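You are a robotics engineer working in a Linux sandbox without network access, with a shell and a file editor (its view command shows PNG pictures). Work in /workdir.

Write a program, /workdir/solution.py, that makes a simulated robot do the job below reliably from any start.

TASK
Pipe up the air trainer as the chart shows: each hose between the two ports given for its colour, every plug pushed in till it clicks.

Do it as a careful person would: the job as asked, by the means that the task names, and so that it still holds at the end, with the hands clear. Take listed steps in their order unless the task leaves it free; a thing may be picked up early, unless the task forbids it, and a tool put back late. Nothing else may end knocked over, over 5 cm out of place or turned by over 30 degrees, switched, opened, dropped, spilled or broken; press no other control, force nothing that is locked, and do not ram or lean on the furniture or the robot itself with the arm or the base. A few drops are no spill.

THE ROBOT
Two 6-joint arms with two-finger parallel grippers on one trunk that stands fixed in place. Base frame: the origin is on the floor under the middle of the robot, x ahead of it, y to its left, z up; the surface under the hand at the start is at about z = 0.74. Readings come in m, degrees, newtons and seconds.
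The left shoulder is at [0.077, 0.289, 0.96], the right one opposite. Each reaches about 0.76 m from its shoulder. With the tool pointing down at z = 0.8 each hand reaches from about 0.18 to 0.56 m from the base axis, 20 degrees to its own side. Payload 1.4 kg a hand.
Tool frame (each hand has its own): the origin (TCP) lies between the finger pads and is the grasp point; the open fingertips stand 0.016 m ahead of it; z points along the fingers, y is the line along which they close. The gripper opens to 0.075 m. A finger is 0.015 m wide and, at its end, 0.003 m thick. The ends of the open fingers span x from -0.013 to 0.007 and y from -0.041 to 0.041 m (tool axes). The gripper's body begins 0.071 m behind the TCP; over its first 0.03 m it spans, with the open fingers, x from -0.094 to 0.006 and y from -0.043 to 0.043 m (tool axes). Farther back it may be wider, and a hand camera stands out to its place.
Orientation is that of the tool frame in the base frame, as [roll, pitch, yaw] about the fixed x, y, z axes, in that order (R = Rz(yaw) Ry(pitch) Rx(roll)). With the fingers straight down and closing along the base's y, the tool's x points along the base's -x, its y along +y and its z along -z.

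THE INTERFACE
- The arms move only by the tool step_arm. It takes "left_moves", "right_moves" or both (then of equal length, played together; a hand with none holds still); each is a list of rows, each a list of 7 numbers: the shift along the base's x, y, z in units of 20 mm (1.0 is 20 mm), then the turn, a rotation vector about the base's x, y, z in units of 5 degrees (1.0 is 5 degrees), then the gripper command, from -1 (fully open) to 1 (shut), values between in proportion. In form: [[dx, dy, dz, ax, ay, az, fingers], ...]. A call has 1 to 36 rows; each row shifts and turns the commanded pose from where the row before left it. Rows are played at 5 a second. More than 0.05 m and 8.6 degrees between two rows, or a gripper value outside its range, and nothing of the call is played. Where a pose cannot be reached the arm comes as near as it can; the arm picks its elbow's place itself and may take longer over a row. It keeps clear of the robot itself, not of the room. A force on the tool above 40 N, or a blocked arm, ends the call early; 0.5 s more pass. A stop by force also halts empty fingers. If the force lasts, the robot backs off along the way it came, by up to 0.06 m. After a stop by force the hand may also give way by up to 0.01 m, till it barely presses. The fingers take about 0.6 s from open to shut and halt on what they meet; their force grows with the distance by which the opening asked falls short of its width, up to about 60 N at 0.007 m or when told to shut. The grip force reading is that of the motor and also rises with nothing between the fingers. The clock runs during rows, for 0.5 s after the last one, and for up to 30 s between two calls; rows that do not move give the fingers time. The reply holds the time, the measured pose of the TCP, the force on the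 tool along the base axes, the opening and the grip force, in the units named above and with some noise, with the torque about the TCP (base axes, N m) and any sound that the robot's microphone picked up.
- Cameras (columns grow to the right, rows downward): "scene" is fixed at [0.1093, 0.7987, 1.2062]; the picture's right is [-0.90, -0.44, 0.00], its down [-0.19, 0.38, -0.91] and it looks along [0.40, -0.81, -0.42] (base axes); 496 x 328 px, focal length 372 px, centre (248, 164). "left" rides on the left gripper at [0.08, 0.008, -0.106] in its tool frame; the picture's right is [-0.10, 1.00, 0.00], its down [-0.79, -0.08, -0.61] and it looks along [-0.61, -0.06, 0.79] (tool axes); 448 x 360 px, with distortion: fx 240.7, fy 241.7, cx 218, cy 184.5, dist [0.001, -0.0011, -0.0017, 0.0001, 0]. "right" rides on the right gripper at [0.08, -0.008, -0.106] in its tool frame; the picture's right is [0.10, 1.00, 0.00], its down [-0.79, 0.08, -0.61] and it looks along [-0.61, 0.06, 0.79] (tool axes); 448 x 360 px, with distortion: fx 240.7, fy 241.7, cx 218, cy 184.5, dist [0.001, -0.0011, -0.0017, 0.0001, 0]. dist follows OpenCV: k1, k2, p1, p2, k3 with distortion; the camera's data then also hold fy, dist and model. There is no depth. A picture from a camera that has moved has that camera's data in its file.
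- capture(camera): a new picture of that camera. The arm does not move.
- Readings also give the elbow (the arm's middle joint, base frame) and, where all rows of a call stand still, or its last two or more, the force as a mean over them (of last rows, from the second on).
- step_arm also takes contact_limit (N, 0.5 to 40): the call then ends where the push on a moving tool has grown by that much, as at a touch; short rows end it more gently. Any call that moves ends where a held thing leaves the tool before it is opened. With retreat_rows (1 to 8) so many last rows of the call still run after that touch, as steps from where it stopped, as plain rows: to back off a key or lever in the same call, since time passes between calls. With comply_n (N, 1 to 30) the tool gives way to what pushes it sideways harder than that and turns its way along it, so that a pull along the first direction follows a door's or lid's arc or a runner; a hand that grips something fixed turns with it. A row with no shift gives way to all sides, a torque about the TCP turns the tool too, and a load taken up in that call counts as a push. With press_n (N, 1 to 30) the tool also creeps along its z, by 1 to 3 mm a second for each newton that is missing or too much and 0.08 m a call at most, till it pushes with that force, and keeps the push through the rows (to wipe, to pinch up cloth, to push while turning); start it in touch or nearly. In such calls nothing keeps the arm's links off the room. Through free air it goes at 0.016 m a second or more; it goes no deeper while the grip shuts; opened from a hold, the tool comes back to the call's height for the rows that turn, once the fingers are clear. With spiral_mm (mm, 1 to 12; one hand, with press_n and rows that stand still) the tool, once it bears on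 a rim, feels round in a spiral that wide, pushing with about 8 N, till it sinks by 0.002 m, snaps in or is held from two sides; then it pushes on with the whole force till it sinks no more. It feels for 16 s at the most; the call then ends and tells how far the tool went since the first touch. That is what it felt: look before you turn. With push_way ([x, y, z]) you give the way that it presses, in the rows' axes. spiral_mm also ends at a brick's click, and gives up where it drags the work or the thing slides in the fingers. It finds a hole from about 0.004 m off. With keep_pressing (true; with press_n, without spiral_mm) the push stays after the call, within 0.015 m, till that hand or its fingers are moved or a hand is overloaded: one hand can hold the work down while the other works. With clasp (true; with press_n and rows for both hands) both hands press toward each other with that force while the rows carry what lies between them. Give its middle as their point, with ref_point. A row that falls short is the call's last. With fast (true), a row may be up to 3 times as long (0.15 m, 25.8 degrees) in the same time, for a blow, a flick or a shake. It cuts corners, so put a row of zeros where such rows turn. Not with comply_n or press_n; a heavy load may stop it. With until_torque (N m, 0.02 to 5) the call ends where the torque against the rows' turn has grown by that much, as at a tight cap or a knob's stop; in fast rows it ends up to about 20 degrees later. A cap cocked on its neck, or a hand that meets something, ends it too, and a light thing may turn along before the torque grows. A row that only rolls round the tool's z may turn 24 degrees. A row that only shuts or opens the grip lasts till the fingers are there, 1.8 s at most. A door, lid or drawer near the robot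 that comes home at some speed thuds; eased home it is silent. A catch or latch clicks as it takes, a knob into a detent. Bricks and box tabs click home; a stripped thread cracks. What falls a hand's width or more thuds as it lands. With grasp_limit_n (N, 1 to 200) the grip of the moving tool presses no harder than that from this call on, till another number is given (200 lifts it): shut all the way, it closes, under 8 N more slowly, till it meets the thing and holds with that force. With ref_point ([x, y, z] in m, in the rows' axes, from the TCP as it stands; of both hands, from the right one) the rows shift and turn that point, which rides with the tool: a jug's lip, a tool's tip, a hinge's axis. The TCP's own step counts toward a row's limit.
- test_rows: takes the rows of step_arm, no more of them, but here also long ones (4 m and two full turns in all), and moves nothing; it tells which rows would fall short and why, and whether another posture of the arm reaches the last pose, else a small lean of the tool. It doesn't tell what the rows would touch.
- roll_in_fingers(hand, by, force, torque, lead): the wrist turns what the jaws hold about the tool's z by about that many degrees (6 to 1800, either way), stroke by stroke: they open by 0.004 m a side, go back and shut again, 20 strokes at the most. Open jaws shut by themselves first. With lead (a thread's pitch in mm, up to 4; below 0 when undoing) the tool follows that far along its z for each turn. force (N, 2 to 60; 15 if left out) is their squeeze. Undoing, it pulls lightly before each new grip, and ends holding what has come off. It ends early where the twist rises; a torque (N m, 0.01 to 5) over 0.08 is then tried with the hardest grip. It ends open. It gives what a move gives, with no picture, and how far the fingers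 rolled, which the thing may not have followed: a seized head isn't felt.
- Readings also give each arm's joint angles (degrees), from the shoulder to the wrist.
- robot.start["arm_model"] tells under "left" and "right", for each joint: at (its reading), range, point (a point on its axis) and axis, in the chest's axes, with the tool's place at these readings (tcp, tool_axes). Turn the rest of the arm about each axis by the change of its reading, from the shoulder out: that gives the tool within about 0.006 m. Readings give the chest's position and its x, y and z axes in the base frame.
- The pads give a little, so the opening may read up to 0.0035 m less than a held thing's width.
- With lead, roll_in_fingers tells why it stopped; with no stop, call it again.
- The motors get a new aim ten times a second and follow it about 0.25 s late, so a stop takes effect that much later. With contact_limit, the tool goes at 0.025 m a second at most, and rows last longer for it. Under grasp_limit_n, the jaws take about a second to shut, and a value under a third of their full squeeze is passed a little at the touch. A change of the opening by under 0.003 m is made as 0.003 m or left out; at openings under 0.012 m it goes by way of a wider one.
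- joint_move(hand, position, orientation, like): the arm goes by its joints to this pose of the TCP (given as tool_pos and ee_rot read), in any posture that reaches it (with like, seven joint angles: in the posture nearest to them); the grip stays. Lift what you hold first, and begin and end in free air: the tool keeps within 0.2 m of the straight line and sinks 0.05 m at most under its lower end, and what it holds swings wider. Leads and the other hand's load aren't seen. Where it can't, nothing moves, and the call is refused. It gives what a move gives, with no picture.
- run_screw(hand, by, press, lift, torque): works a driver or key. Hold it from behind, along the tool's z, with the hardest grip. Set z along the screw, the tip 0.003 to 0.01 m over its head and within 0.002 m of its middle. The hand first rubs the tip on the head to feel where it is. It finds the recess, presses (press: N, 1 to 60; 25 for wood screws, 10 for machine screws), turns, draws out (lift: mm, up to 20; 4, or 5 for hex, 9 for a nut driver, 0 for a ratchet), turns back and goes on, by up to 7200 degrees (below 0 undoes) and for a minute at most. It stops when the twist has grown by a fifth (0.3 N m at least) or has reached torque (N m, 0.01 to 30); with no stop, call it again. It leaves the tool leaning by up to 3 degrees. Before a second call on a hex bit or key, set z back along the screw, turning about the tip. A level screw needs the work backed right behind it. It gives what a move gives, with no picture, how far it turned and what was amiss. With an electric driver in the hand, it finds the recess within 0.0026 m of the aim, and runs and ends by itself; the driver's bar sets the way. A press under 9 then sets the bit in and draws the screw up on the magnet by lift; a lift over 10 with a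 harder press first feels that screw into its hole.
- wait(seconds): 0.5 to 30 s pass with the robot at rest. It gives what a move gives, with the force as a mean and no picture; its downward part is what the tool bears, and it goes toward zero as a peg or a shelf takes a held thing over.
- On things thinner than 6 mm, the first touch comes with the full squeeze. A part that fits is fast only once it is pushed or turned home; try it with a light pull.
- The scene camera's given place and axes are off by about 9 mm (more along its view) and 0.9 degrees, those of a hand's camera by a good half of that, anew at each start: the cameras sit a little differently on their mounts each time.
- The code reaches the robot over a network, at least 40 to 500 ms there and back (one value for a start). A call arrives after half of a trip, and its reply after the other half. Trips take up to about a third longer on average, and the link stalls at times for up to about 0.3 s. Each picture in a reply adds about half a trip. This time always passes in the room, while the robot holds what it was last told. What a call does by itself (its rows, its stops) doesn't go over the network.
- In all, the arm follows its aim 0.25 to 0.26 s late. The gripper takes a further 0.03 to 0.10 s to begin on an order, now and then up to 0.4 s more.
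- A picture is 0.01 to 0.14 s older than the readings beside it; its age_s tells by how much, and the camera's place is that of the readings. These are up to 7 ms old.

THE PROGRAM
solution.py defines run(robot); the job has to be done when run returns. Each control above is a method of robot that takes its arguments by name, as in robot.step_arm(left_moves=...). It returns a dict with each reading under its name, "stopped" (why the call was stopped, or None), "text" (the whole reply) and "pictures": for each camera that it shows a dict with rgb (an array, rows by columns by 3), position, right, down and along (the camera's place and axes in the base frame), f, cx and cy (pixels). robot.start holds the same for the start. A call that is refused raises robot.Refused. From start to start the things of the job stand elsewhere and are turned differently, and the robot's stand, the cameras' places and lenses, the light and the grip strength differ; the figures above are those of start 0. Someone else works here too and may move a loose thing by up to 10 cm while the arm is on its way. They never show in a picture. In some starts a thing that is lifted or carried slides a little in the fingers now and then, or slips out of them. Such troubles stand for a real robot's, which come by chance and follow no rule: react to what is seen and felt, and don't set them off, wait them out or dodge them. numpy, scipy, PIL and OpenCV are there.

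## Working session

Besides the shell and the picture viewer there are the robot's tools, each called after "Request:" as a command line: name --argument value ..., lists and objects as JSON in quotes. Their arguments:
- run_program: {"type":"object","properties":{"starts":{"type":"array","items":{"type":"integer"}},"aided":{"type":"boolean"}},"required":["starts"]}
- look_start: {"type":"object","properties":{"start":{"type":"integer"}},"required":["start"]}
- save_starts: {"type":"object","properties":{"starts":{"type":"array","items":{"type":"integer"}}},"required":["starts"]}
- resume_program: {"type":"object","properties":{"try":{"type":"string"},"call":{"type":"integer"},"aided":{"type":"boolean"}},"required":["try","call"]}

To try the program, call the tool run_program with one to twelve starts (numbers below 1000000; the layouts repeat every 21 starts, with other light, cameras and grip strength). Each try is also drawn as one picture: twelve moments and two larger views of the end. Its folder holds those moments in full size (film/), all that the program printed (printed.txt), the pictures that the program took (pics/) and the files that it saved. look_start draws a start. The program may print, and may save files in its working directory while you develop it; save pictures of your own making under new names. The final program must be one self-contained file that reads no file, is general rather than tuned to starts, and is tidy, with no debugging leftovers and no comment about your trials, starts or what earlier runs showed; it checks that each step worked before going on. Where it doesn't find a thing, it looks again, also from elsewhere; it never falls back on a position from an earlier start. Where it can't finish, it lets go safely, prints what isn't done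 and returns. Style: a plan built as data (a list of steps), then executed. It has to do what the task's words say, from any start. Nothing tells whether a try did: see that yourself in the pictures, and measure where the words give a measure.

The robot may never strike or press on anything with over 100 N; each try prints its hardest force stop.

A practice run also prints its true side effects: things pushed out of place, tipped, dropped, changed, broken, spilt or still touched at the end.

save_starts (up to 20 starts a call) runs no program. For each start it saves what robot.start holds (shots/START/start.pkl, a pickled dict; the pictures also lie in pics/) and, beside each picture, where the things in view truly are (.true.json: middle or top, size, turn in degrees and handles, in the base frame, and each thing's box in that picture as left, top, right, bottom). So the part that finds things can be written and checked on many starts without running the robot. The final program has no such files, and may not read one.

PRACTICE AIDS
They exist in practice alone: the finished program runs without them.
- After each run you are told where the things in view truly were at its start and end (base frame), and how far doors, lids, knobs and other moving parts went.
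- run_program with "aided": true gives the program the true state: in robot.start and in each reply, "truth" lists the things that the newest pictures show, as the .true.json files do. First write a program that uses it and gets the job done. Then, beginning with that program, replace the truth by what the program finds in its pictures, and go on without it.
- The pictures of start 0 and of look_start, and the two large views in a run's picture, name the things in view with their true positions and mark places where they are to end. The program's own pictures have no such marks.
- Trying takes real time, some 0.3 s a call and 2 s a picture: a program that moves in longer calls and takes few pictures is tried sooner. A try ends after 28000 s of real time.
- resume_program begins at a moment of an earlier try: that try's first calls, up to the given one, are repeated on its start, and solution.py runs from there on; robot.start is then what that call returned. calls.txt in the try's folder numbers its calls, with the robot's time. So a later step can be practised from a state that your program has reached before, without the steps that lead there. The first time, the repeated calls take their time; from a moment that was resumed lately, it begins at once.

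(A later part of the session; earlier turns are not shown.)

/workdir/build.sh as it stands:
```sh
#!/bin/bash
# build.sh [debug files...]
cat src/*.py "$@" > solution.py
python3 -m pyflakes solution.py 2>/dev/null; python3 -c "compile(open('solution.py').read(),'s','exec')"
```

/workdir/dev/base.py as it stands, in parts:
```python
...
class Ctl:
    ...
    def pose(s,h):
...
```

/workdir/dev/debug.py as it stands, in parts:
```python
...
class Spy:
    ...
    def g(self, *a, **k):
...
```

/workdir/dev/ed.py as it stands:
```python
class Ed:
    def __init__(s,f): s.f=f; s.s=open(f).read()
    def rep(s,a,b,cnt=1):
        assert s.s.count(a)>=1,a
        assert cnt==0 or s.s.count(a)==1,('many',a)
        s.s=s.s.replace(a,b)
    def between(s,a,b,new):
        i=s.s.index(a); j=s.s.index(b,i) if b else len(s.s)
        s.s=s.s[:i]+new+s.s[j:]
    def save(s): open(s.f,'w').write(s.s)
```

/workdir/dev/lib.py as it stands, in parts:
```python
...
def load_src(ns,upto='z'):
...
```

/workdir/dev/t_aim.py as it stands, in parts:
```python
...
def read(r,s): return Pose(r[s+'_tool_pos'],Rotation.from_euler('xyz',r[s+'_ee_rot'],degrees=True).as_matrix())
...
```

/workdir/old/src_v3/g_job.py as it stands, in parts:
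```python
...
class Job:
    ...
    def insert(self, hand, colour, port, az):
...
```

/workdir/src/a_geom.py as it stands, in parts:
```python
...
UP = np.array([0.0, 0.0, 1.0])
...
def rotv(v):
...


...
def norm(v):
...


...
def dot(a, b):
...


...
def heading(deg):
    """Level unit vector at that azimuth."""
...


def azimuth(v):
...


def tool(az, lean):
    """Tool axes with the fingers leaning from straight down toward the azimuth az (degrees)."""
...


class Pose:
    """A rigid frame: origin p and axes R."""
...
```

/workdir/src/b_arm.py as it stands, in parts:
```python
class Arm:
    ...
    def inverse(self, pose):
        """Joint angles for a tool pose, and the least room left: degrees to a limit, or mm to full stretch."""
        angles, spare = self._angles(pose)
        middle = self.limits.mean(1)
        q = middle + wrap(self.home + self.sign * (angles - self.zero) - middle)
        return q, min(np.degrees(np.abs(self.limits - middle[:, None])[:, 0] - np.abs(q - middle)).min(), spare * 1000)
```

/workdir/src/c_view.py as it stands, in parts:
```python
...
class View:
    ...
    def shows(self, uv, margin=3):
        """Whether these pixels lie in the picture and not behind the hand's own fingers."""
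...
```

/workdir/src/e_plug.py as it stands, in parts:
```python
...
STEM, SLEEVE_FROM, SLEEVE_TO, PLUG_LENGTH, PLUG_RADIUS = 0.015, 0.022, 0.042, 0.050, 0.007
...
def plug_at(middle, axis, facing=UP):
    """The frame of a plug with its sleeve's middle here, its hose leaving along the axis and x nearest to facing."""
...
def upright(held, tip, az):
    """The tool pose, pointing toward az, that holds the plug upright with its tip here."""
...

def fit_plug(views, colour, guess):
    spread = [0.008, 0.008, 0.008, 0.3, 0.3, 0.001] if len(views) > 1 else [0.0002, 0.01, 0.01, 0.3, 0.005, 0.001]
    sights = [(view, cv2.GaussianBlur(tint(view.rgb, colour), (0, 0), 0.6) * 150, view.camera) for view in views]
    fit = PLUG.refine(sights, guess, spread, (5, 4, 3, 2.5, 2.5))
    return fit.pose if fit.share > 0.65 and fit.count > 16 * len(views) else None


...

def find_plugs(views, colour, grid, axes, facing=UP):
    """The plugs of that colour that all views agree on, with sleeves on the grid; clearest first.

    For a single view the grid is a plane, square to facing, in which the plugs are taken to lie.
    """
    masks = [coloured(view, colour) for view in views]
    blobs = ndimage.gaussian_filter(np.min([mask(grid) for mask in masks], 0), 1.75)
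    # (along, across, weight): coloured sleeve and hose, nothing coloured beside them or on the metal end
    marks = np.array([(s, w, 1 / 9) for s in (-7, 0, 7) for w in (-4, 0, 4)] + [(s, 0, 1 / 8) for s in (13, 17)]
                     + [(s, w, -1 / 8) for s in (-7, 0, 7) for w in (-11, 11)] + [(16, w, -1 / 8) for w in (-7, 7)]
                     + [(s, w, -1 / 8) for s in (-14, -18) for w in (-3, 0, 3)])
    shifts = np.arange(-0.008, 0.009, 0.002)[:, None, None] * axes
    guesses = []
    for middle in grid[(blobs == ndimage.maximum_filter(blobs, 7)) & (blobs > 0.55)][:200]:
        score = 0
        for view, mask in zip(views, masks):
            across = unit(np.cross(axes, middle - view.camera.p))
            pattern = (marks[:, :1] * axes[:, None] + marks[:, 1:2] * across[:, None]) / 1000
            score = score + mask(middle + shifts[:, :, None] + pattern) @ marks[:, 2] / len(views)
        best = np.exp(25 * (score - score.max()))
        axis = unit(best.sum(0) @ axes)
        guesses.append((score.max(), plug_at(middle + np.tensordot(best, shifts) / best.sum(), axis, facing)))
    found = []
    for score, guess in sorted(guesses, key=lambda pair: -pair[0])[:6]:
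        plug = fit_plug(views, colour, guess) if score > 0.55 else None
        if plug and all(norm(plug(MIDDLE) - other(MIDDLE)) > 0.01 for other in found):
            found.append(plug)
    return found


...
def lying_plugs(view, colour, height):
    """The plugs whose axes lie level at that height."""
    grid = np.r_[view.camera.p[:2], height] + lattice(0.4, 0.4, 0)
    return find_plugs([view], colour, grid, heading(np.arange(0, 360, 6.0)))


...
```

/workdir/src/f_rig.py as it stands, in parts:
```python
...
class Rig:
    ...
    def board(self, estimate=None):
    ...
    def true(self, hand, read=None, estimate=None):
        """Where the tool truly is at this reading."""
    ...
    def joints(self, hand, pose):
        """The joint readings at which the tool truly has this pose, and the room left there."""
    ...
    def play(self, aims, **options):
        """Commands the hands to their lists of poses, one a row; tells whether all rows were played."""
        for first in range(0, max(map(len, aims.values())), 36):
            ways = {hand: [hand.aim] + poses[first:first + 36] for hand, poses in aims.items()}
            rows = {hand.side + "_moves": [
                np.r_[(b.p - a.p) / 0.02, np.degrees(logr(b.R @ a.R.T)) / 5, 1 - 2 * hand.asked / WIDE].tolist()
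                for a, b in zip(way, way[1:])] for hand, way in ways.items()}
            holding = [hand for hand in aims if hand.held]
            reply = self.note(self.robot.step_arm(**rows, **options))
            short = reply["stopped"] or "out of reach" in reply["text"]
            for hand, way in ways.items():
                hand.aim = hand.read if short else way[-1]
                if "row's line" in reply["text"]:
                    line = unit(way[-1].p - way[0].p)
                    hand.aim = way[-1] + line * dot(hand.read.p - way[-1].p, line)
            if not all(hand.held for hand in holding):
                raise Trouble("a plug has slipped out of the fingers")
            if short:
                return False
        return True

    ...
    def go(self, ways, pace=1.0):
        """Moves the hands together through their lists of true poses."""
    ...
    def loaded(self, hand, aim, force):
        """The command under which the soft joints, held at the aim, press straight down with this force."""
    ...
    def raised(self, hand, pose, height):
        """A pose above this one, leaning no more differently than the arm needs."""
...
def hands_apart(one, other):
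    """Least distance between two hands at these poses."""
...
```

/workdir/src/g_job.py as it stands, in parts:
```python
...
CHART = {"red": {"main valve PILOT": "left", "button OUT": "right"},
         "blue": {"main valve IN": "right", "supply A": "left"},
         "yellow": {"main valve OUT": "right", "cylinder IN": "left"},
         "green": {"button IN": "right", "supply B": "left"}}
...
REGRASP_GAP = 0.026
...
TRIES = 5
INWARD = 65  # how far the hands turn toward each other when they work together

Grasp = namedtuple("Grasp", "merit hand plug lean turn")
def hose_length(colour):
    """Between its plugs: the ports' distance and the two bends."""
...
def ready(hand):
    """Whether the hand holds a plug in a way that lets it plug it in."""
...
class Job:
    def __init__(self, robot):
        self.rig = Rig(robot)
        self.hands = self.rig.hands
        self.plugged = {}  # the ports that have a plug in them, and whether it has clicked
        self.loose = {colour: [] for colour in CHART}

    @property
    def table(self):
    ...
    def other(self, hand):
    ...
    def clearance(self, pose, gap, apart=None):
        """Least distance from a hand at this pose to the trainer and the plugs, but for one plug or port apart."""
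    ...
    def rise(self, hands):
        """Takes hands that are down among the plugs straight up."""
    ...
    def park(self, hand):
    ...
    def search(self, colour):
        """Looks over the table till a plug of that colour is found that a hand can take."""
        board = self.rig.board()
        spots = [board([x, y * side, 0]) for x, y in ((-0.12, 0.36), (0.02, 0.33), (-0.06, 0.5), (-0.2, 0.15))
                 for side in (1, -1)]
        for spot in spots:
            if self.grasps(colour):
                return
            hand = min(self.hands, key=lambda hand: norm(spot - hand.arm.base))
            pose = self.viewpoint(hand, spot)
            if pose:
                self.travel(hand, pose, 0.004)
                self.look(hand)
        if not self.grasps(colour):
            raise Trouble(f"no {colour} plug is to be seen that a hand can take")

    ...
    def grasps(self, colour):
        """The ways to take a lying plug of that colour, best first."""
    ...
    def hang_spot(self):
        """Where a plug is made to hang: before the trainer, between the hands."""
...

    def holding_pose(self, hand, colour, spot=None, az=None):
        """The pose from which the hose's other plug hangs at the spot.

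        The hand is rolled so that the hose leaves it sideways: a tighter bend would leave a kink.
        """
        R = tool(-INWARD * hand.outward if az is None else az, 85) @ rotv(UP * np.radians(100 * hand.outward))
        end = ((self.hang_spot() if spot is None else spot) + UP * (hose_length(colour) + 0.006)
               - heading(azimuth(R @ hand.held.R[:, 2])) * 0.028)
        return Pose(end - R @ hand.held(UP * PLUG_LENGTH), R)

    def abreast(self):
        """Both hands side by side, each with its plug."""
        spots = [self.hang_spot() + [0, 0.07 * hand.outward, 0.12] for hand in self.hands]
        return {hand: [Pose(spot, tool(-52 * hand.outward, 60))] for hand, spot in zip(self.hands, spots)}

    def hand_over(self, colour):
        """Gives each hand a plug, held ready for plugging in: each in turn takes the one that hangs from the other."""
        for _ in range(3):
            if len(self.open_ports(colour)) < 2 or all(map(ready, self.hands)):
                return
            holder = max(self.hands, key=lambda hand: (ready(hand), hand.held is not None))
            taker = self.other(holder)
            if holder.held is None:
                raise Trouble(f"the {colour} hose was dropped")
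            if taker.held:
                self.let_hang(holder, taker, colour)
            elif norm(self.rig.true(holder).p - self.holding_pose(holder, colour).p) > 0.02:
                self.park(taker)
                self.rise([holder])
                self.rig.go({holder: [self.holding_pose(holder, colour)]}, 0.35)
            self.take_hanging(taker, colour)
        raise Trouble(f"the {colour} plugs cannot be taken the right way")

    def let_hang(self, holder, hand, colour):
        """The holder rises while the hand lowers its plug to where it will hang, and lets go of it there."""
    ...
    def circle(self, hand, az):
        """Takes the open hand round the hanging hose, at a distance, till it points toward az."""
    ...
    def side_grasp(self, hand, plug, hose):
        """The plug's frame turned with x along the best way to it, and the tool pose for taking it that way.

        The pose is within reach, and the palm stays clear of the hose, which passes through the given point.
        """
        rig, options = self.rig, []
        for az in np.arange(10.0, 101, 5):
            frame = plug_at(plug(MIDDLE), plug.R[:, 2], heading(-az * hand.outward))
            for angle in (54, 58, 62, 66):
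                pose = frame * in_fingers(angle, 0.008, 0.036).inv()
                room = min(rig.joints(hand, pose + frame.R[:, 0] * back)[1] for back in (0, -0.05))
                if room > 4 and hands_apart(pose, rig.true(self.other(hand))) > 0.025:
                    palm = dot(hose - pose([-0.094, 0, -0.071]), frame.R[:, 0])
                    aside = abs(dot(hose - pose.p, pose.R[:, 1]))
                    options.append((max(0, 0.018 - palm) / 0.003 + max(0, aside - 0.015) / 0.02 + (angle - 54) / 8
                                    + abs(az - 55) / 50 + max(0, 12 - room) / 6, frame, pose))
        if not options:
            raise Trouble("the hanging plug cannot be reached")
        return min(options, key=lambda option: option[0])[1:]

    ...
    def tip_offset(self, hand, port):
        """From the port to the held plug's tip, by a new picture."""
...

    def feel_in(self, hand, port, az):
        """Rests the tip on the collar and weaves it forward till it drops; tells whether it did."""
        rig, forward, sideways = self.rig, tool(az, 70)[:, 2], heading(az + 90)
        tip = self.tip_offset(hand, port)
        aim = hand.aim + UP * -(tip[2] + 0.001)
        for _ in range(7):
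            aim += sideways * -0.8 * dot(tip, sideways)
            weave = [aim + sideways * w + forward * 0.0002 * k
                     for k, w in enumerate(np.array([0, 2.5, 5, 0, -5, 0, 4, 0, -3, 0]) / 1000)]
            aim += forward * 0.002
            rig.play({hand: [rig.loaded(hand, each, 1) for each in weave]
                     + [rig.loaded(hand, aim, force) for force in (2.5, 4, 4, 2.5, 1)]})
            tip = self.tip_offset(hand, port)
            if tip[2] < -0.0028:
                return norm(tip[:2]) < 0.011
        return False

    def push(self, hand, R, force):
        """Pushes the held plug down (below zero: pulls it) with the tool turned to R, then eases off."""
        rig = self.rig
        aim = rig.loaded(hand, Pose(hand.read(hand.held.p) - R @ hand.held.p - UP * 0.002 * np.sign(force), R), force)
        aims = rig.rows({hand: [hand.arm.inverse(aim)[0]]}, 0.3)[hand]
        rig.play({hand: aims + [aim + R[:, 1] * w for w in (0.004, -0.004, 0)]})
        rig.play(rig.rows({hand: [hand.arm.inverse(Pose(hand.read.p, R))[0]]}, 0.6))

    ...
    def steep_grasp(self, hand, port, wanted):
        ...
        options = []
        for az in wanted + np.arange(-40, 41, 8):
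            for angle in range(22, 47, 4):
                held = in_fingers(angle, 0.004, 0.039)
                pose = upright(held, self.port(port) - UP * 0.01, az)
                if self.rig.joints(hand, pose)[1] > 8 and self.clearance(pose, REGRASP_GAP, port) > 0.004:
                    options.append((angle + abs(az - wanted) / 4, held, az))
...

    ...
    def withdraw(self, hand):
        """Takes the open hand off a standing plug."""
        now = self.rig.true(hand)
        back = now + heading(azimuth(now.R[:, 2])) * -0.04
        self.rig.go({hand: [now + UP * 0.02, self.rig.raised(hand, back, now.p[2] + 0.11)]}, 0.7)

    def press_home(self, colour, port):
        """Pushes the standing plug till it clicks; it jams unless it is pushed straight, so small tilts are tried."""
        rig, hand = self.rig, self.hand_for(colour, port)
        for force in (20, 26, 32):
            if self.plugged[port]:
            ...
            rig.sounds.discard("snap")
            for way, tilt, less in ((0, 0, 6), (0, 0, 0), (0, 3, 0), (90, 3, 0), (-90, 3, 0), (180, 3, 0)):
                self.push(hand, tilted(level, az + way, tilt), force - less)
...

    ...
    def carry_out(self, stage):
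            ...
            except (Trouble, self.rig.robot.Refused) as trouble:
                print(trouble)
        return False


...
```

```bash
cd /workdir && cat > tmp/e1.py <<'EOF'
exec(open('/workdir/dev/ed.py').read())
e=Ed('src/b_arm.py')
e.rep('''        """Joint angles for a tool pose, and the least room left: degrees to a limit, or mm to full stretch."""''',
'''        """Joint angles for a tool pose, and the room left: degrees to a limit, or steps of 2.5 mm to full stretch."""''')
e.rep("spare * 1000)","spare * 400)")
e.save()
e=Ed('src/e_plug.py')
e.rep('''def fit_plug(views, colour, guess):''','''def fit_plug(views, colour, guess, share):
    """The plug's pose near the guess, if that share of its outline shows."""''')
e.rep("fit.share > 0.65 and","fit.share > share and")
e.rep("def find_plugs(views, colour, grid, axes, facing=UP):","def find_plugs(views, colour, grid, axes, facing=UP, share=0.5):")
e.rep("fit_plug(views, colour, guess) if score","fit_plug(views, colour, guess, share) if score")
e.rep("heading(np.arange(0, 360, 6.0)))","heading(np.arange(0, 360, 6.0)), share=0.65)")
e.save()
e=Ed('src/f_rig.py')
e.rep('''            short = reply["stopped"] or "out of reach" in reply["text"]
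''','''            moved = any(way[-1] is not way[0] for way in ways.values())
            short = reply["stopped"] or (moved and "out of reach" in reply["text"])
''')
e.save()
e=Ed('src/g_job.py')
e.rep('''        self.loose = {colour: [] for colour in CHART}
''','''        self.loose = {colour: [] for colour in CHART}
        self.setbacks = 0
''')
e.rep('''        spots = [board([x, y * side, 0]) for x, y in ((-0.12, 0.36), (0.02, 0.33), (-0.06, 0.5), (-0.2, 0.15))
                 for side in (1, -1)]
''','''        spots = [board([x, y * side, 0]) for side in (1, -1)
                 for x, y in ((-0.12, 0.36), (0.02, 0.33), (-0.06, 0.5), (-0.22, 0.4), (-0.2, 0.15))]
''')
e.rep('''        spots = [board([x, y * side, 0]) for side in (1, -1)
                 for x, y in ((-0.12, 0.36), (0.02, 0.33), (-0.06, 0.5), (-0.22, 0.4), (-0.2, 0.15))]
''','''        spots = [board([x, y * side, 0])
                 for x, y in ((-0.12, 0.36), (0.02, 0.33), (-0.06, 0.5), (-0.22, 0.4), (-0.2, 0.15)) for side in (1, -1)]
''')
e.between('''    def holding_pose(''','''    def abreast(''','''    def holding_pose(self, hand, colour, spot=None, az=None):
        """The pose from which the hose's other plug hangs at the spot; the heading differs after each setback.

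        A plug held ready stays upright. With any other the hand is rolled, so that the hose leaves it
        sideways and takes no kink.
        """
        spot = (self.hang_spot() if spot is None else spot) + UP * hose_length(colour)
        az = -(65, 80, 50)[self.setbacks % 3] * hand.outward if az is None else az
        if ready(hand):
            return Pose(spot - UP * 0.038 - heading(az) * 0.04, tool(az, 70))
        R = tool(az, 85) @ rotv(UP * np.radians(100 * hand.outward))
        end = spot + UP * 0.006 - heading(azimuth(R @ hand.held.R[:, 2])) * 0.028
        return Pose(end - R @ hand.held(UP * PLUG_LENGTH), R)

''')
e.rep("INWARD = 65  # how far the hands turn toward each other when they work together\n","")
e.rep('''            if taker.held:
                self.let_hang(holder, taker, colour)
            elif norm(self.rig.true(holder).p - self.holding_pose(holder, colour).p) > 0.02:
                self.park(taker)
                self.rise([holder])
                self.rig.go({holder: [self.holding_pose(holder, colour)]}, 0.35)
''','''            if taker.held:
                self.let_hang(holder, taker, colour)
            else:
                self.park(taker)
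                self.rise([holder])
                self.rig.go({holder: [self.holding_pose(holder, colour)]}, 0.35)
''')
e.rep("for az in np.arange(10.0, 101, 5):","for az in np.arange(25.0, 101, 5):")
e.rep('''                if room > 4 and hands_apart(pose, rig.true(self.other(hand))) > 0.025:
''','''                inward = -azimuth(pose.R[:, 2]) * hand.outward
                if room > 4 and inward > 15 and hands_apart(pose, rig.true(self.other(hand))) > 0.025:
''')
e.between('''    def feel_in(''','''    def push(''','''    def feel_in(self, hand, port, az):
        """Rests the tip on the collar and weaves it forward, while in line, till it drops; tells whether it did."""
        rig, forward, sideways = self.rig, tool(az, 70)[:, 2], heading(az + 90)
        tip = first = self.tip_offset(hand, port)
        aim = hand.aim + UP * -(tip[2] + 0.001)
        for _ in range(9):
            aside = dot(tip, sideways)
            advance = forward * 0.002 * (abs(aside) < 0.002)
            aim += sideways * -1.1 * aside
            weave = [aim + sideways * w + advance * k / 10
                     for k, w in enumerate(np.array([0, 2.5, 5, 0, -5, 0, 4, 0, -3, 0]) / 1000)]
            aim += advance
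            rig.play({hand: [rig.loaded(hand, each, 1) for each in weave]
                     + [rig.loaded(hand, aim, force) for force in (2.5, 4, 4, 2.5, 1)]})
            tip = self.tip_offset(hand, port)
            if tip[2] < -0.0028:
                return norm(tip[:2]) < 0.011
            if dot(tip - first, heading(az)) > 0.009:
                break
        return False

''')
e.rep("for angle in range(22, 47, 4):","for angle in range(22, 59, 4):")
e.rep("if self.rig.joints(hand, pose)[1] > 8 and self.clearance(pose, REGRASP_GAP","if self.rig.joints(hand, pose)[1] > 10 and self.clearance(pose, REGRASP_GAP")
e.between('''        now = self.rig.true(hand)
        back = now + heading(azimuth(now.R[:, 2])) * -0.04''','''    def press_home(''','''        now = self.rig.true(hand)
        back = now + heading(azimuth(now.R[:, 2])) * -0.04
        self.rig.go({hand: [now + now.R[:, 2] * -0.03, self.rig.raised(hand, back, now.p[2] + 0.11)]}, 0.7)

''')
e.rep("for force in (20, 26, 32):","for force in (24, 30, 34):")
e.rep("((0, 0, 6), (0, 0, 0),","((0, 0, 8), (0, 0, 0),")
e.rep('''                print(trouble)
''','''                print(trouble)
                self.setbacks += 1
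''')
e.save()
EOF
python3 tmp/e1.py && python3 dev/t_plan.py
```

```text
y0 -0.05
   main valve PILOT  |a54 az -48 free 14 steep a38 az-48 apart 82 clear 70 |a62 az -52 free -0 steep a38 az-44 apart 98 clear 52 |a66 az -52 free -3 steep a38 az-44 apart 101 clear 58
   button OUT        |a54 az 40 free 14 steep a22 az40 |a62 az 40 free 16 steep a22 az40 |a66 az 40 free 17 steep a22 az40
   main valve IN     |a54 az 60 free 14 steep a26 az44 apart 139 clear 70 |a62 az 68 free 15 steep a26 az44 apart 161 clear 56 |a66 az 68 free 14 steep a26 az44 apart 169 clear 56
   supply A          |a54 az -40 free 14 steep a22 az-40 |a62 az -40 free 16 steep a22 az-40 |a66 az -40 free 17 steep a22 az-40
   main valve OUT    |a54 az 60 free 14 steep a22 az44 apart 84 clear 54 |a62 az 64 free 15 steep a26 az64 apart 89 clear 54 |a66 az 68 free 14 steep a22 az44 apart 92 clear 54
   cylinder IN       |a54 az -36 free 14 steep a34 az-36 |a62 az -36 free 16 steep a34 az-36 |a66 az -36 free 17 steep a34 az-36
   button IN         |a54 az 40 free 14 steep a22 az40 apart 72 clear 85 |a62 az 40 free 16 steep a22 az40 apart 73 clear 78 |a66 az 40 free 17 steep a22 az40 apart 75 clear 77
   supply B          |a54 az -40 free 14 steep a22 az-40 |a62 az -40 free 16 steep a22 az-40 |a66 az -40 free 17 steep a22 az-40
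[(42, -56), (22, 40), (26, 8), (22, -40), (22, 40), (34, -40), (22, 40), (22, -40)]
y0 0.1
   main valve PILOT  |a54 az -48 free 14 steep a26 az-48 apart 82 clear 70 |a62 az -52 free -0 steep a26 az-52 apart 98 clear 52 |a66 az -52 free -3 steep a26 az-52 apart 101 clear 58
   button OUT        |a54 az 40 free 14 steep a30 az40 |a62 az 40 free 16 steep a30 az40 |a66 az 40 free 17 steep a30 az40
   main valve IN     |a54 az 60 free 14 steep a46 az60 apart 139 clear 70 |a62 az 68 free 15 steep a46 az60 apart 161 clear 56 |a66 az 68 free 14 steep a46 az60 apart 169 clear 56
   supply A          |a54 az -40 free 14 steep a22 az-40 |a62 az -40 free 16 steep a22 az-40 |a66 az -40 free 17 steep a22 az-40
   main valve OUT    |a54 az 60 free 14 steep a38 az52 apart 84 clear 54 |a62 az 64 free 15 steep a38 az56 apart 89 clear 54 |a66 az 68 free 14 steep a38 az52 apart 92 clear 54
   cylinder IN       |a54 az -36 free 14 steep a22 az-36 |a62 az -36 free 16 steep a22 az-36 |a66 az -36 free 17 steep a22 az-36
   button IN         |a54 az 40 free 14 steep a46 az40 apart 72 clear 85 |a62 az 40 free 16 steep a46 az40 apart 73 clear 78 |a66 az 40 free 17 steep a46 az40 apart 75 clear 77
   supply B          |a54 az -40 free 14 steep a22 az-40 |a62 az -40 free 16 steep a22 az-40 |a66 az -40 free 17 steep a22 az-40
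[(26, -48), (30, 40), (46, 8), (22, -40), (38, 40), (22, -40), (46, 40), (22, -40)]
green left 22 [ 0.409 -0.026  1.128] [  39.   -5.  128.  -27.   64. -102.] 16 [-0.73  0.69  0.02] apart [19, 40] lift [   4.  -13.  134.  -26.   94. -100.] 18
green left 54 [0.353 0.036 1.083] [ 30. -15. 120.   9.  58. -13.] 55 [-0.12  0.25  0.96] apart [40, 53] lift [ -0. -28. 129.   9.  90.   0.] 46
green left 80 [0.412 0.019 1.13 ] [  31.  -11.  132.  -25.   57. -103.] 15 [-0.96 -0.24 -0.16] apart [46, 63] lift [  -1.  -23.  141.  -22.   89. -100.] 18
green left 110 [0.397 0.038 1.13 ] [  30.  -16.  136.  -23.   55. -104.] 14 [-0.7  -0.69 -0.19] apart [52, 76] lift [   1.  -30.  144.  -19.   91. -100.] 18
green right 22 [0.409 0.026 1.128] [  39.   -5.  128.  -27.   64. -102.] 16 [-0.73 -0.69  0.02] apart [19, 40] lift [   4.  -13.  134.  -26.   94. -100.] 18
green right 54 [ 0.353 -0.036  1.083] [ 30. -15. 120.   9.  58. -13.] 55 [-0.12 -0.25  0.96] apart [40, 53] lift [  0. -28. 129.   9.  90.  -0.] 46
green right 80 [ 0.412 -0.019  1.13 ] [  32.  -11.  132.  -25.   57. -103.] 15 [-0.96  0.24 -0.16] apart [46, 63] lift [  -1.  -23.  141.  -22.   89. -100.] 18
green right 110 [ 0.397 -0.038  1.13 ] [  30.  -16.  136.  -23.   55. -104.] 14 [-0.7   0.69 -0.19] apart [52, 76] lift [   1.  -30.  144.  -19.   91. -100.] 18
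blue left 22 [ 0.409 -0.026  1.247] [  39.   -8.  102.    1.   64. -102.] 16 [-0.73  0.69  0.02] apart [125, 150] lift [   4.  -15.  108.    2.   94. -100.] 18
blue left 54 [0.353 0.036 1.202] [ 30. -10.  88.  36.  58. -13.] 41 [-0.12  0.25  0.96] apart [143, 160] lift [ -0. -21.  96.  34.  90.   0.] 51
blue left 80 [0.412 0.019 1.25 ] [  31.  -12.  106.    3.   57. -103.] 15 [-0.96 -0.24 -0.16] apart [141, 168] lift [  -1.  -23.  113.    5.   89. -100.] 18
blue left 110 [0.397 0.038 1.25 ] [  30.  -17.  109.    4.   55. -104.] 14 [-0.7  -0.69 -0.19] apart [146, 176] lift [   1.  -28.  116.    7.   91. -100.] 18
blue right 22 [0.409 0.026 1.247] [  39.   -8.  102.    1.   64. -102.] 16 [-0.73 -0.69  0.02] apart [125, 150] lift [   4.  -15.  108.    2.   94. -100.] 18
blue right 54 [ 0.353 -0.036  1.202] [ 30. -10.  88.  36.  58. -13.] 41 [-0.12 -0.25  0.96] apart [143, 160] lift [  0. -21.  97.  34.  90.  -0.] 51
blue right 80 [ 0.412 -0.019  1.25 ] [  32.  -12.  106.    3.   57. -103.] 15 [-0.96  0.24 -0.16] apart [141, 168] lift [  -1.  -23.  113.    5.   89. -100.] 18
blue right 110 [ 0.397 -0.038  1.25 ] [  30.  -17.  109.    4.   55. -104.] 14 [-0.7   0.69 -0.19] apart [146, 176] lift [   1.  -28.  116.    7.   91. -100.] 18
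```

```bash
cd /workdir && cat > tmp/e2.py <<'EOF'
exec(open('/workdir/dev/ed.py').read())
e=Ed('src/g_job.py')
e.rep('''            else:
                self.park(taker)
                self.rise([holder])
''','''            else:
                if norm(self.rig.true(taker).p - self.hang_spot()) < 0.08:
                    self.circle(taker, -60 * taker.outward)
                self.park(taker)
                self.rise([holder])
''')
e.save()
EOF
python3 tmp/e2.py; cat dev/lib.py; python3 - <<'EOF'
import json,glob
for s in range(21):
    f=sorted(glob.glob(f'/workdir/shots/{s}/pics/*scene*.true.json'))
    d=json.load(open(f[0]))
    th=d if isinstance(d,list) else d.get('things',d)
    row=[]
    for t in th:
        c=t.get('centre') or t.get('top')
        if 'plug' in t['name']: row.append('%s(%.2f,%.2f)'%(t['name'][0],c[0],c[1]))
        elif 'trainer' in t['name']: row.insert(0,'T(%.2f,%.2f)'%(c[0],c[1]))
    print(s,' '.join(row))
EOF
```

```text
import sys,glob,pickle,json,time,os
os.chdir('/workdir'); sys.path.insert(0,'/workdir')
from tools_montage import montage
def load_src(ns,upto='z'):
    for f in sorted(glob.glob('src/*.py')):
        if os.path.basename(f)[0]<=upto: exec(compile(open(f).read(),f,'exec'),ns)
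def log_pics(path):
    """(name, hand, picture, last reading, truth)"""
    L=pickle.load(open(path,'rb')); last=L[0][2]; out=[]
    for i,(n,kw,r) in enumerate(L):
        if 'left_tool_pos' in r: last=r
        for h,p in r.get('pictures',{}).items():
            if h!='scene': out.append((path.split('/')[1]+'_%d%s'%(i,h[0]),h,p,last,r.get('truth')))
    return out
def get_views(run):
    out={}
    for d in pickle.load(open(run+'/views.pkl','rb')):
        v=View(d['pic'],d['gap']); v.camera=Pose(*d['cam']); v.truth=d['truth']; v.raw=d['pic']['rgb']; out[d['i']]=v
        for k in ('held','mount','board','trainer'): setattr(v,k,d.get(k) and Pose(*d[k]))
        v.who=d.get('who'); v.colour=d.get('colour'); v.side=d['side']; v.i=d['i']
    return out
def draw_plug(v,plugs,zoom=4,half=40,at=None):
    im=cv2.resize(np.ascontiguousarray(v.raw[...,::-1]),None,fx=zoom,fy=zoom,interpolation=cv2.INTER_CUBIC)
    for p in plugs:
        loc=v.camera.inv()*p
        for q in list(PLUG.outline(v,loc)[1])+list(v.pixels(loc([[0,0,0],[0,0,0.05]]))):
            cv2.circle(im,tuple(int(round((c+.5)*zoom-.5)) for c in q),1,(255,255,255),-1)
    if half is None: return im
    c=v.pixels(v.camera.inv()(plugs[0](MIDDLE) if at is None else at)); x,y=(np.clip(c,half,v.size-half)*zoom).astype(int)
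    return im[y-half*zoom:y+half*zoom,x-half*zoom:x+half*zoom]
0 T(0.47,0.04) b(0.37,0.39) b(0.36,0.34) g(0.43,0.29) g(0.42,0.24) r(0.45,-0.29) r(0.45,-0.34) y(0.41,-0.42) y(0.42,-0.47)
1 T(0.47,0.14) b(0.46,0.57) b(0.46,0.52) g(0.37,0.36) g(0.40,0.31) r(0.40,-0.17) r(0.43,-0.22) y(0.52,-0.31) y(0.54,-0.36)
2 T(0.47,0.04) b(0.44,0.42) b(0.44,0.37) g(0.33,0.31) g(0.33,0.26) r(0.48,-0.24) r(0.51,-0.29) y(0.32,-0.39) y(0.34,-0.44)
3 T(0.47,-0.01) b(0.49,0.37) g(0.54,0.26) g(0.50,0.22) r(0.42,-0.29) r(0.42,-0.34) y(0.52,-0.43) y(0.55,-0.48)
4 T(0.47,0.04) b(0.32,0.45) b(0.32,0.39) g(0.33,0.22) g(0.34,0.16) r(0.48,-0.26) r(0.50,-0.32) y(0.41,-0.28) y(0.37,-0.33)
5 T(0.47,0.04) b(0.52,0.46) b(0.54,0.41) g(0.41,0.29) g(0.40,0.24) r(0.52,-0.25) r(0.52,-0.31) y(0.39,-0.25) y(0.37,-0.30)
6 b(0.52,0.48) b(0.50,0.43) g(0.36,0.28) g(0.35,0.22) r(0.54,-0.25) r(0.54,-0.31) y(0.43,-0.34) y(0.41,-0.39)
7 T(0.47,0.14) b(0.39,0.52) b(0.42,0.48) g(0.34,0.37) g(0.33,0.31) r(0.38,-0.11) r(0.38,-0.17) y(0.45,-0.28) y(0.43,-0.33)
8 T(0.47,0.09) b(0.41,0.50) b(0.39,0.45) g(0.35,0.28) g(0.37,0.23) r(0.51,-0.21) r(0.49,-0.27) y(0.33,-0.21) y(0.33,-0.27)
9 T(0.47,0.04) b(0.42,0.42) b(0.39,0.38) g(0.41,0.27) g(0.39,0.22) r(0.43,-0.25) r(0.45,-0.30) y(0.52,-0.36) y(0.53,-0.41)
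10 T(0.47,0.04) b(0.38,0.47) b(0.36,0.42) g(0.41,0.34) g(0.37,0.30) r(0.36,-0.20) r(0.34,-0.25) y(0.36,-0.34) y(0.35,-0.39)
11 T(0.47,0.04) b(0.32,0.40) b(0.35,0.35) g(0.41,0.29) g(0.43,0.24) r(0.35,-0.28) r(0.39,-0.33) y(0.49,-0.42) y(0.50,-0.48)
12 T(0.47,0.04) b(0.45,0.43) b(0.41,0.39) g(0.35,0.28) g(0.36,0.23) r(0.58,-0.24) r(0.58,-0.29) y(0.34,-0.26) y(0.36,-0.31)
13 T(0.47,0.09) b(0.41,0.48) b(0.40,0.42) g(0.52,0.39) g(0.53,0.33) r(0.57,-0.30) y(0.44,-0.24) y(0.44,-0.30)
14 T(0.47,0.04) b(0.32,0.41) b(0.35,0.36) g(0.34,0.27) g(0.31,0.22) r(0.52,-0.28) r(0.53,-0.33) y(0.38,-0.34) y(0.37,-0.40)
15 T(0.47,0.09) b(0.47,0.53) b(0.44,0.48) g(0.34,0.35) g(0.33,0.29) r(0.42,-0.22) r(0.40,-0.27) y(0.49,-0.33) y(0.47,-0.38)
16 T(0.47,0.09) b(0.32,0.38) b(0.35,0.34) g(0.47,0.35) g(0.45,0.30) r(0.48,-0.19) r(0.50,-0.24) y(0.45,-0.37) y(0.48,-0.42)
17 T(0.47,0.04) b(0.33,0.40) b(0.32,0.34) g(0.40,0.32) g(0.41,0.27) r(0.54,-0.24) r(0.55,-0.30) y(0.52,-0.35) y(0.53,-0.41)
18 T(0.47,0.04) b(0.38,0.39) b(0.36,0.34) g(0.45,0.32) g(0.43,0.27) r(0.48,-0.25) r(0.46,-0.30) y(0.46,-0.41) y(0.46,-0.47)
19 T(0.47,0.09) b(0.35,0.39) b(0.37,0.34) g(0.46,0.40) g(0.46,0.35) r(0.40,-0.12) r(0.38,-0.17) y(0.42,-0.23) y(0.42,-0.28)
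20 T(0.47,0.04) b(0.36,0.41) b(0.35,0.35) g(0.34,0.30) g(0.34,0.25) r(0.39,-0.26) r(0.42,-0.31) y(0.42,-0.37) y(0.44,-0.42)
```

```bash
cd /workdir && cat > dev/t_reach.py <<'EOF'
exec(open('/workdir/dev/lib.py').read()); load_src(globals())
import types
s=pickle.load(open('shots/0/start.pkl','rb'))
job=Job(types.SimpleNamespace(start=s)); rig=job.rig; h=job.hands[0]; rig.estimate[1]=-2
print('d   ',*['%9d'%a for a in range(0,181,20)])
for d in (.2,.25,.3,.4,.44,.47,.5,.53,.56,.59,.62):
    row=[]
    for a in range(0,181,20):
        plug=plug_at(np.r_[h.arm.base[:2]+[d,0],job.table+.007],heading(float(a)))
        job.loose['red']=[plug]; g=[x for x in job.grasps('red') if x.hand is h]
        row.append('%4.2f/%3d%s'%(g[0].merit,g[0].lean,'t' if g[0].turn else ' ') if g else '   --    ')
    print('%.2f'%d,*row)
EOF
python3 dev/t_reach.py; python3 - <<'EOF'
import json,glob
f=sorted(glob.glob(f'/workdir/shots/6/pics/*scene*.true.json'))
d=json.load(open(f[0])); th=d if isinstance(d,list) else d.get('things',d)
for t in th: print(t)
EOF
```

```text
d            0        20        40        60        80       100       120       140       160       180
0.20 1.00/-20  1.00/-20  1.00/-20  1.00/-20  1.00/-20  1.00/-20  1.00/-20  0.21/-20  1.00/-20t 1.00/-20t
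0.25 1.00/-20  1.00/-20  1.00/-20  1.00/-20  1.00/-20  1.00/-20  1.00/-20  1.00/-20t 1.00/-20t 1.00/-20t
0.30 1.00/-20  1.00/-20  1.00/-20  1.00/-20  1.00/-20  1.00/-20  1.00/-20  1.00/-20t 1.00/-20t 1.00/-20t
0.40 1.00/-10  1.00/-10  1.00/-10  1.00/-20  1.00/-20  1.00/-20  0.76/-20  1.00/-10t 1.00/-10t 1.00/-10t
0.44 1.00/  0  1.00/  0  1.00/  0  1.00/-10  1.00/-20  1.00/-20  0.63/-20  1.00/  0t 1.00/  0t 1.00/  0t
0.47 1.00/ 10  1.00/ 10  1.00/ 10  1.00/  0  1.00/-10  1.00/-20  0.56/-20  1.00/ 10t 1.00/ 10t 1.00/ 10t
0.50 0.92/ 10  0.91/ 10  1.00/ 20  1.00/ 20  1.00/ 20  1.00/-20  0.49/-20  1.00/ 20t 0.91/ 10t 0.92/ 10t
0.53 1.00/ 20  1.00/ 20  1.00/ 20  1.00/ 30  0.14/ 30  0.18/-20  0.43/-20  1.00/ 20t 1.00/ 20t 1.00/ 20t
0.56 1.00/ 30  1.00/ 30  1.00/ 30  0.26/ 30     --        --     0.38/-20  1.00/ 30t 1.00/ 30t 1.00/ 30t
0.59 0.95/ 30  0.75/ 30  0.18/ 30     --        --        --        --     0.18/ 30t 0.75/ 30t 0.95/ 30t
0.62    --        --        --        --        --        --        --        --        --        --    
{'name': 'blue hose', 'centre': [0.62, 0.416, 0.743], 'corners': [[0.543, 0.471, 0.747], [0.525, 0.418, 0.747], [0.68, 0.376, 0.742], [0.696, 0.414, 0.742]], 'top_z': 0.747, 'box': [95, 228, 160, 275]}
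{'name': 'blue hose plug', 'centre': [0.521, 0.479, 0.747], 'size': [0.014, 0.014, 0.05], 'yaw': -108.0, 'tilt': 90, 'foot_top_z': [0.74, 0.754], 'box': [134, 273, 153, 290]}
{'name': 'blue hose plug', 'centre': [0.503, 0.426, 0.747], 'size': [0.014, 0.014, 0.05], 'yaw': -109.0, 'tilt': 90, 'foot_top_z': [0.74, 0.754], 'box': [159, 258, 177, 273]}
{'name': 'green hose', 'centre': [0.438, 0.251, 0.743], 'corners': [[0.478, 0.275, 0.742], [0.38, 0.275, 0.747], [0.372, 0.22, 0.747], [0.484, 0.239, 0.742]], 'top_z': 0.747, 'box': [214, 215, 268, 236]}
{'name': 'green hose plug', 'centre': [0.358, 0.278, 0.747], 'size': [0.014, 0.014, 0.05], 'yaw': -98.0, 'tilt': 90, 'foot_top_z': [0.74, 0.754], 'box': [255, 234, 276, 245]}
{'name': 'green hose plug', 'centre': [0.349, 0.223, 0.747], 'size': [0.014, 0.014, 0.05], 'yaw': -99.0, 'tilt': 90, 'foot_top_z': [0.74, 0.754], 'box': [267, 220, 288, 230]}
{'name': 'red hose', 'centre': [0.626, -0.288, 0.743], 'corners': [[0.564, -0.255, 0.747], [0.56, -0.311, 0.747], [0.669, -0.312, 0.742], [0.673, -0.274, 0.742]], 'top_z': 0.747, 'box': [239, 119, 272, 130]}
{'name': 'red hose plug', 'centre': [0.541, -0.254, 0.747], 'size': [0.014, 0.014, 0.05], 'yaw': -94.0, 'tilt': 90, 'foot_top_z': [0.74, 0.754], 'box': [265, 128, 278, 132]}
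{'name': 'red hose plug', 'centre': [0.537, -0.31, 0.747], 'size': [0.014, 0.014, 0.05], 'yaw': -94.0, 'tilt': 90, 'foot_top_z': [0.74, 0.754], 'box': [272, 122, 285, 127]}
{'name': 'yellow hose', 'centre': [0.505, -0.388, 0.743], 'corners': [[0.451, -0.342, 0.747], [0.435, -0.396, 0.747], [0.54, -0.419, 0.742], [0.553, -0.375, 0.742]], 'top_z': 0.747, 'box': [280, 115, 302, 125]}
{'name': 'yellow hose plug', 'centre': [0.429, -0.336, 0.747], 'size': [0.014, 0.014, 0.05], 'yaw': -107.0, 'tilt': 90, 'foot_top_z': [0.74, 0.754]}
{'name': 'yellow hose plug', 'centre': [0.413, -0.389, 0.747], 'size': [0.014, 0.014, 0.05], 'yaw': -107.0, 'tilt': 90, 'foot_top_z': [0.74, 0.754]}
```

```bash
cd /workdir && ./build.sh dev/debug.py
```

```text
(no output)
```

Request:
run_program --starts '[22,24,12,15]' --aided true

```text
start 22: the program ran to its end; ended at 1108 s after 562 calls; force stops 0; side effects: none; picture: runs/021_start22/film.png
truly, at the start (base frame, m): blue hose middle [0.575, 0.553, 0.743]; blue hose plug middle [0.46, 0.574, 0.747], turned -87.0 degrees; blue hose plug middle [0.463, 0.519, 0.747], turned -87.0 degrees; green hose middle [0.461, 0.38, 0.743]; green hose plug middle [0.374, 0.36, 0.747], turned -58.0 degrees; green hose plug middle [0.403, 0.312, 0.747], turned -58.0 degrees; red hose middle [0.496, -0.159, 0.743]; red hose plug middle [0.403, -0.171, 0.747], turned -60.0 degrees; red hose plug middle [0.431, -0.219, 0.747], turned -60.0 degrees; yellow hose middle [0.612, -0.301, 0.743]; yellow hose plug middle [0.52, -0.307, 0.747], turned -69.0 degrees; yellow hose plug middle [0.54, -0.359, 0.747], turned -69.0 degrees
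truly, at the end (base frame, m): blue hose middle [0.583, 0.175, 0.819]; blue hose plug middle [0.58, 0.065, 0.812], turned -107.0 degrees; blue hose plug middle [0.575, 0.27, 0.812], turned -22.0 degrees; green hose middle [0.484, 0.236, 0.829]; green hose plug middle [0.475, 0.185, 0.812], turned -94.0 degrees; green hose plug middle [0.485, 0.27, 0.812], turned -42.0 degrees; red hose middle [0.552, 0.079, 0.836]; red hose plug middle [0.58, 0.12, 0.812], turned -52.0 degrees; red hose plug middle [0.475, 0.095, 0.812], turned -50.0 degrees; yellow hose middle [0.534, 0.021, 0.828]; yellow hose plug middle [0.58, 0.01, 0.812], turned -122.0 degrees; yellow hose plug middle [0.474, 0.015, 0.812], turned -34.0 degrees; trainer push button middle [0.475, 0.14, 0.799], slid to -0.0 (shut 0.0, open 0.004)
truly, parts that move: trainer push button slides from 0 (shut) to 4 (open) mm: -0 at the start, -0 to -0 on the way, -0 at the end
562 1108s real 3932

start 24: the program ran to its end; ended at 895 s after 615 calls; force stops 0; side effects: none; picture: runs/021_start24/film.png
truly, at the start (base frame, m): blue hose middle [0.587, 0.305, 0.743]; blue hose plug middle [0.491, 0.371, 0.747], turned -111.0 degrees; blue hose plug middle [0.471, 0.319, 0.747], turned -111.0 degrees; green hose middle [0.596, 0.206, 0.743]; green hose plug middle [0.539, 0.264, 0.747], turned -128.0 degrees; green hose plug middle [0.504, 0.22, 0.747], turned -128.0 degrees; red hose middle [0.505, -0.313, 0.743]; red hose plug middle [0.417, -0.287, 0.747], turned -89.0 degrees; red hose plug middle [0.418, -0.343, 0.747], turned -89.0 degrees; yellow hose middle [0.606, -0.412, 0.743]; yellow hose plug middle [0.517, -0.435, 0.747], turned -58.0 degrees; yellow hose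 plug middle [0.547, -0.483, 0.747], turned -58.0 degrees
truly, at the end (base frame, m): blue hose middle [0.606, 0.028, 0.823]; blue hose plug middle [0.58, -0.085, 0.813], turned -114.0 degrees; blue hose plug middle [0.575, 0.12, 0.812], turned 1.0 degrees; green hose middle [0.487, 0.08, 0.824]; green hose plug middle [0.475, 0.035, 0.812], turned -128.0 degrees; green hose plug middle [0.485, 0.12, 0.812], turned -41.0 degrees; red hose middle [0.553, -0.071, 0.834]; red hose plug middle [0.58, -0.03, 0.812], turned -51.0 degrees; red hose plug middle [0.475, -0.055, 0.812], turned -51.0 degrees; yellow hose middle [0.535, -0.122, 0.83]; yellow hose plug middle [0.58, -0.14, 0.812], turned -129.0 degrees; yellow hose plug middle [0.475, -0.135, 0.812], turned -29.0 degrees; trainer push button middle [0.475, -0.01, 0.799], slid to -0.0 (shut 0.0, open 0.004)
truly, parts that move: trainer push button slides from 0 (shut) to 4 (open) mm: -0 at the start, -0 to -0 on the way, -0 at the end
the yellow plug does not lie as expected
615 895s real 3184

start 12: the program ran to its end; ended at 882 s after 551 calls; force stops 0; side effects: none; picture: runs/021_start12/film.png
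truly, at the start (base frame, m): blue hose middle [0.522, 0.345, 0.743]; blue hose plug middle [0.446, 0.434, 0.747], turned -125.0 degrees; blue hose plug middle [0.413, 0.388, 0.747], turned -125.0 degrees; green hose middle [0.439, 0.268, 0.743]; green hose plug middle [0.35, 0.281, 0.747], turned -80.0 degrees; green hose plug middle [0.36, 0.226, 0.747], turned -80.0 degrees; red hose middle [0.667, -0.273, 0.743]; red hose plug middle [0.582, -0.238, 0.747], turned -94.0 degrees; red hose plug middle [0.578, -0.293, 0.747], turned -95.0 degrees; yellow hose middle [0.434, -0.26, 0.743]; yellow hose plug middle [0.339, -0.259, 0.747], turned -68.0 degrees; yellow hose plug middle [0.36, -0.311, 0.747], turned -68.0 degrees; trainer push button middle [0.475, 0.04, 0.799], slid to -0.0 (shut 0.0, open 0.004)
truly, at the end (base frame, m): blue hose middle [0.635, 0.065, 0.846]; blue hose plug middle [0.575, 0.17, 0.812], turned -128.0 degrees; blue hose plug middle [0.58, -0.035, 0.812], turned -148.0 degrees; green hose middle [0.513, 0.124, 0.881]; green hose plug middle [0.484, 0.17, 0.812], turned -124.0 degrees; green hose plug middle [0.475, 0.085, 0.812], turned -164.0 degrees; red hose middle [0.552, -0.007, 0.828]; red hose plug middle [0.58, 0.02, 0.812], turned -54.0 degrees; red hose plug middle [0.475, -0.005, 0.812], turned -14.0 degrees; yellow hose middle [0.536, -0.088, 0.829]; yellow hose plug middle [0.58, -0.09, 0.812], turned -117.0 degrees; yellow hose plug middle [0.474, -0.085, 0.812], turned -44.0 degrees; trainer push button middle [0.475, 0.04, 0.799], slid to -0.0 (shut 0.0, open 0.004)
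truly, parts that move: trainer push button slides from 0 (shut) to 4 (open) mm: -0 at the start, -0 to -0 on the way, -0 at the end
551 882s real 3288

start 15: the program ran to its end; ended at 851 s after 570 calls; force stops 0; side effects: none; picture: runs/021_start15/film.png
truly, at the start (base frame, m): blue hose middle [0.551, 0.447, 0.743]; blue hose plug middle [0.469, 0.53, 0.747], turned -121.0 degrees; blue hose plug middle [0.44, 0.482, 0.747], turned -122.0 degrees; green hose middle [0.42, 0.314, 0.743]; green hose plug middle [0.336, 0.346, 0.747], turned -92.0 degrees; green hose plug middle [0.334, 0.29, 0.747], turned -92.0 degrees; red hose middle [0.489, -0.272, 0.743]; red hose plug middle [0.416, -0.216, 0.747], turned -110.0 degrees; red hose plug middle [0.397, -0.268, 0.747], turned -110.0 degrees; yellow hose middle [0.563, -0.389, 0.743]; yellow hose plug middle [0.491, -0.331, 0.747], turned -111.0 degrees; yellow hose plug middle [0.471, -0.383, 0.747], turned -111.0 degrees; trainer push button middle [0.475, 0.09, 0.799], slid to -0.0 (shut 0.0, open 0.004)
truly, at the end (base frame, m): blue hose middle [0.609, 0.125, 0.834]; blue hose plug middle [0.58, 0.015, 0.812], turned -127.0 degrees; blue hose plug middle [0.575, 0.22, 0.813], turned 6.0 degrees; green hose middle [0.486, 0.179, 0.826]; green hose plug middle [0.475, 0.135, 0.812], turned -133.0 degrees; green hose plug middle [0.484, 0.22, 0.812], turned -40.0 degrees; red hose middle [0.554, 0.029, 0.84]; red hose plug middle [0.58, 0.07, 0.812], turned -31.0 degrees; red hose plug middle [0.475, 0.045, 0.813], turned -50.0 degrees; yellow hose middle [0.541, -0.008, 0.875]; yellow hose plug middle [0.475, -0.035, 0.812], turned -46.0 degrees; yellow hose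 plug middle [0.58, -0.04, 0.812], turned -9.0 degrees; trainer push button middle [0.475, 0.09, 0.799], slid to -0.0 (shut 0.0, open 0.004)
truly, parts that move: trainer push button slides from 0 (shut) to 4 (open) mm: -0 at the start, -0 to -0 on the way, -0 at the end
570 851s real 3117
```

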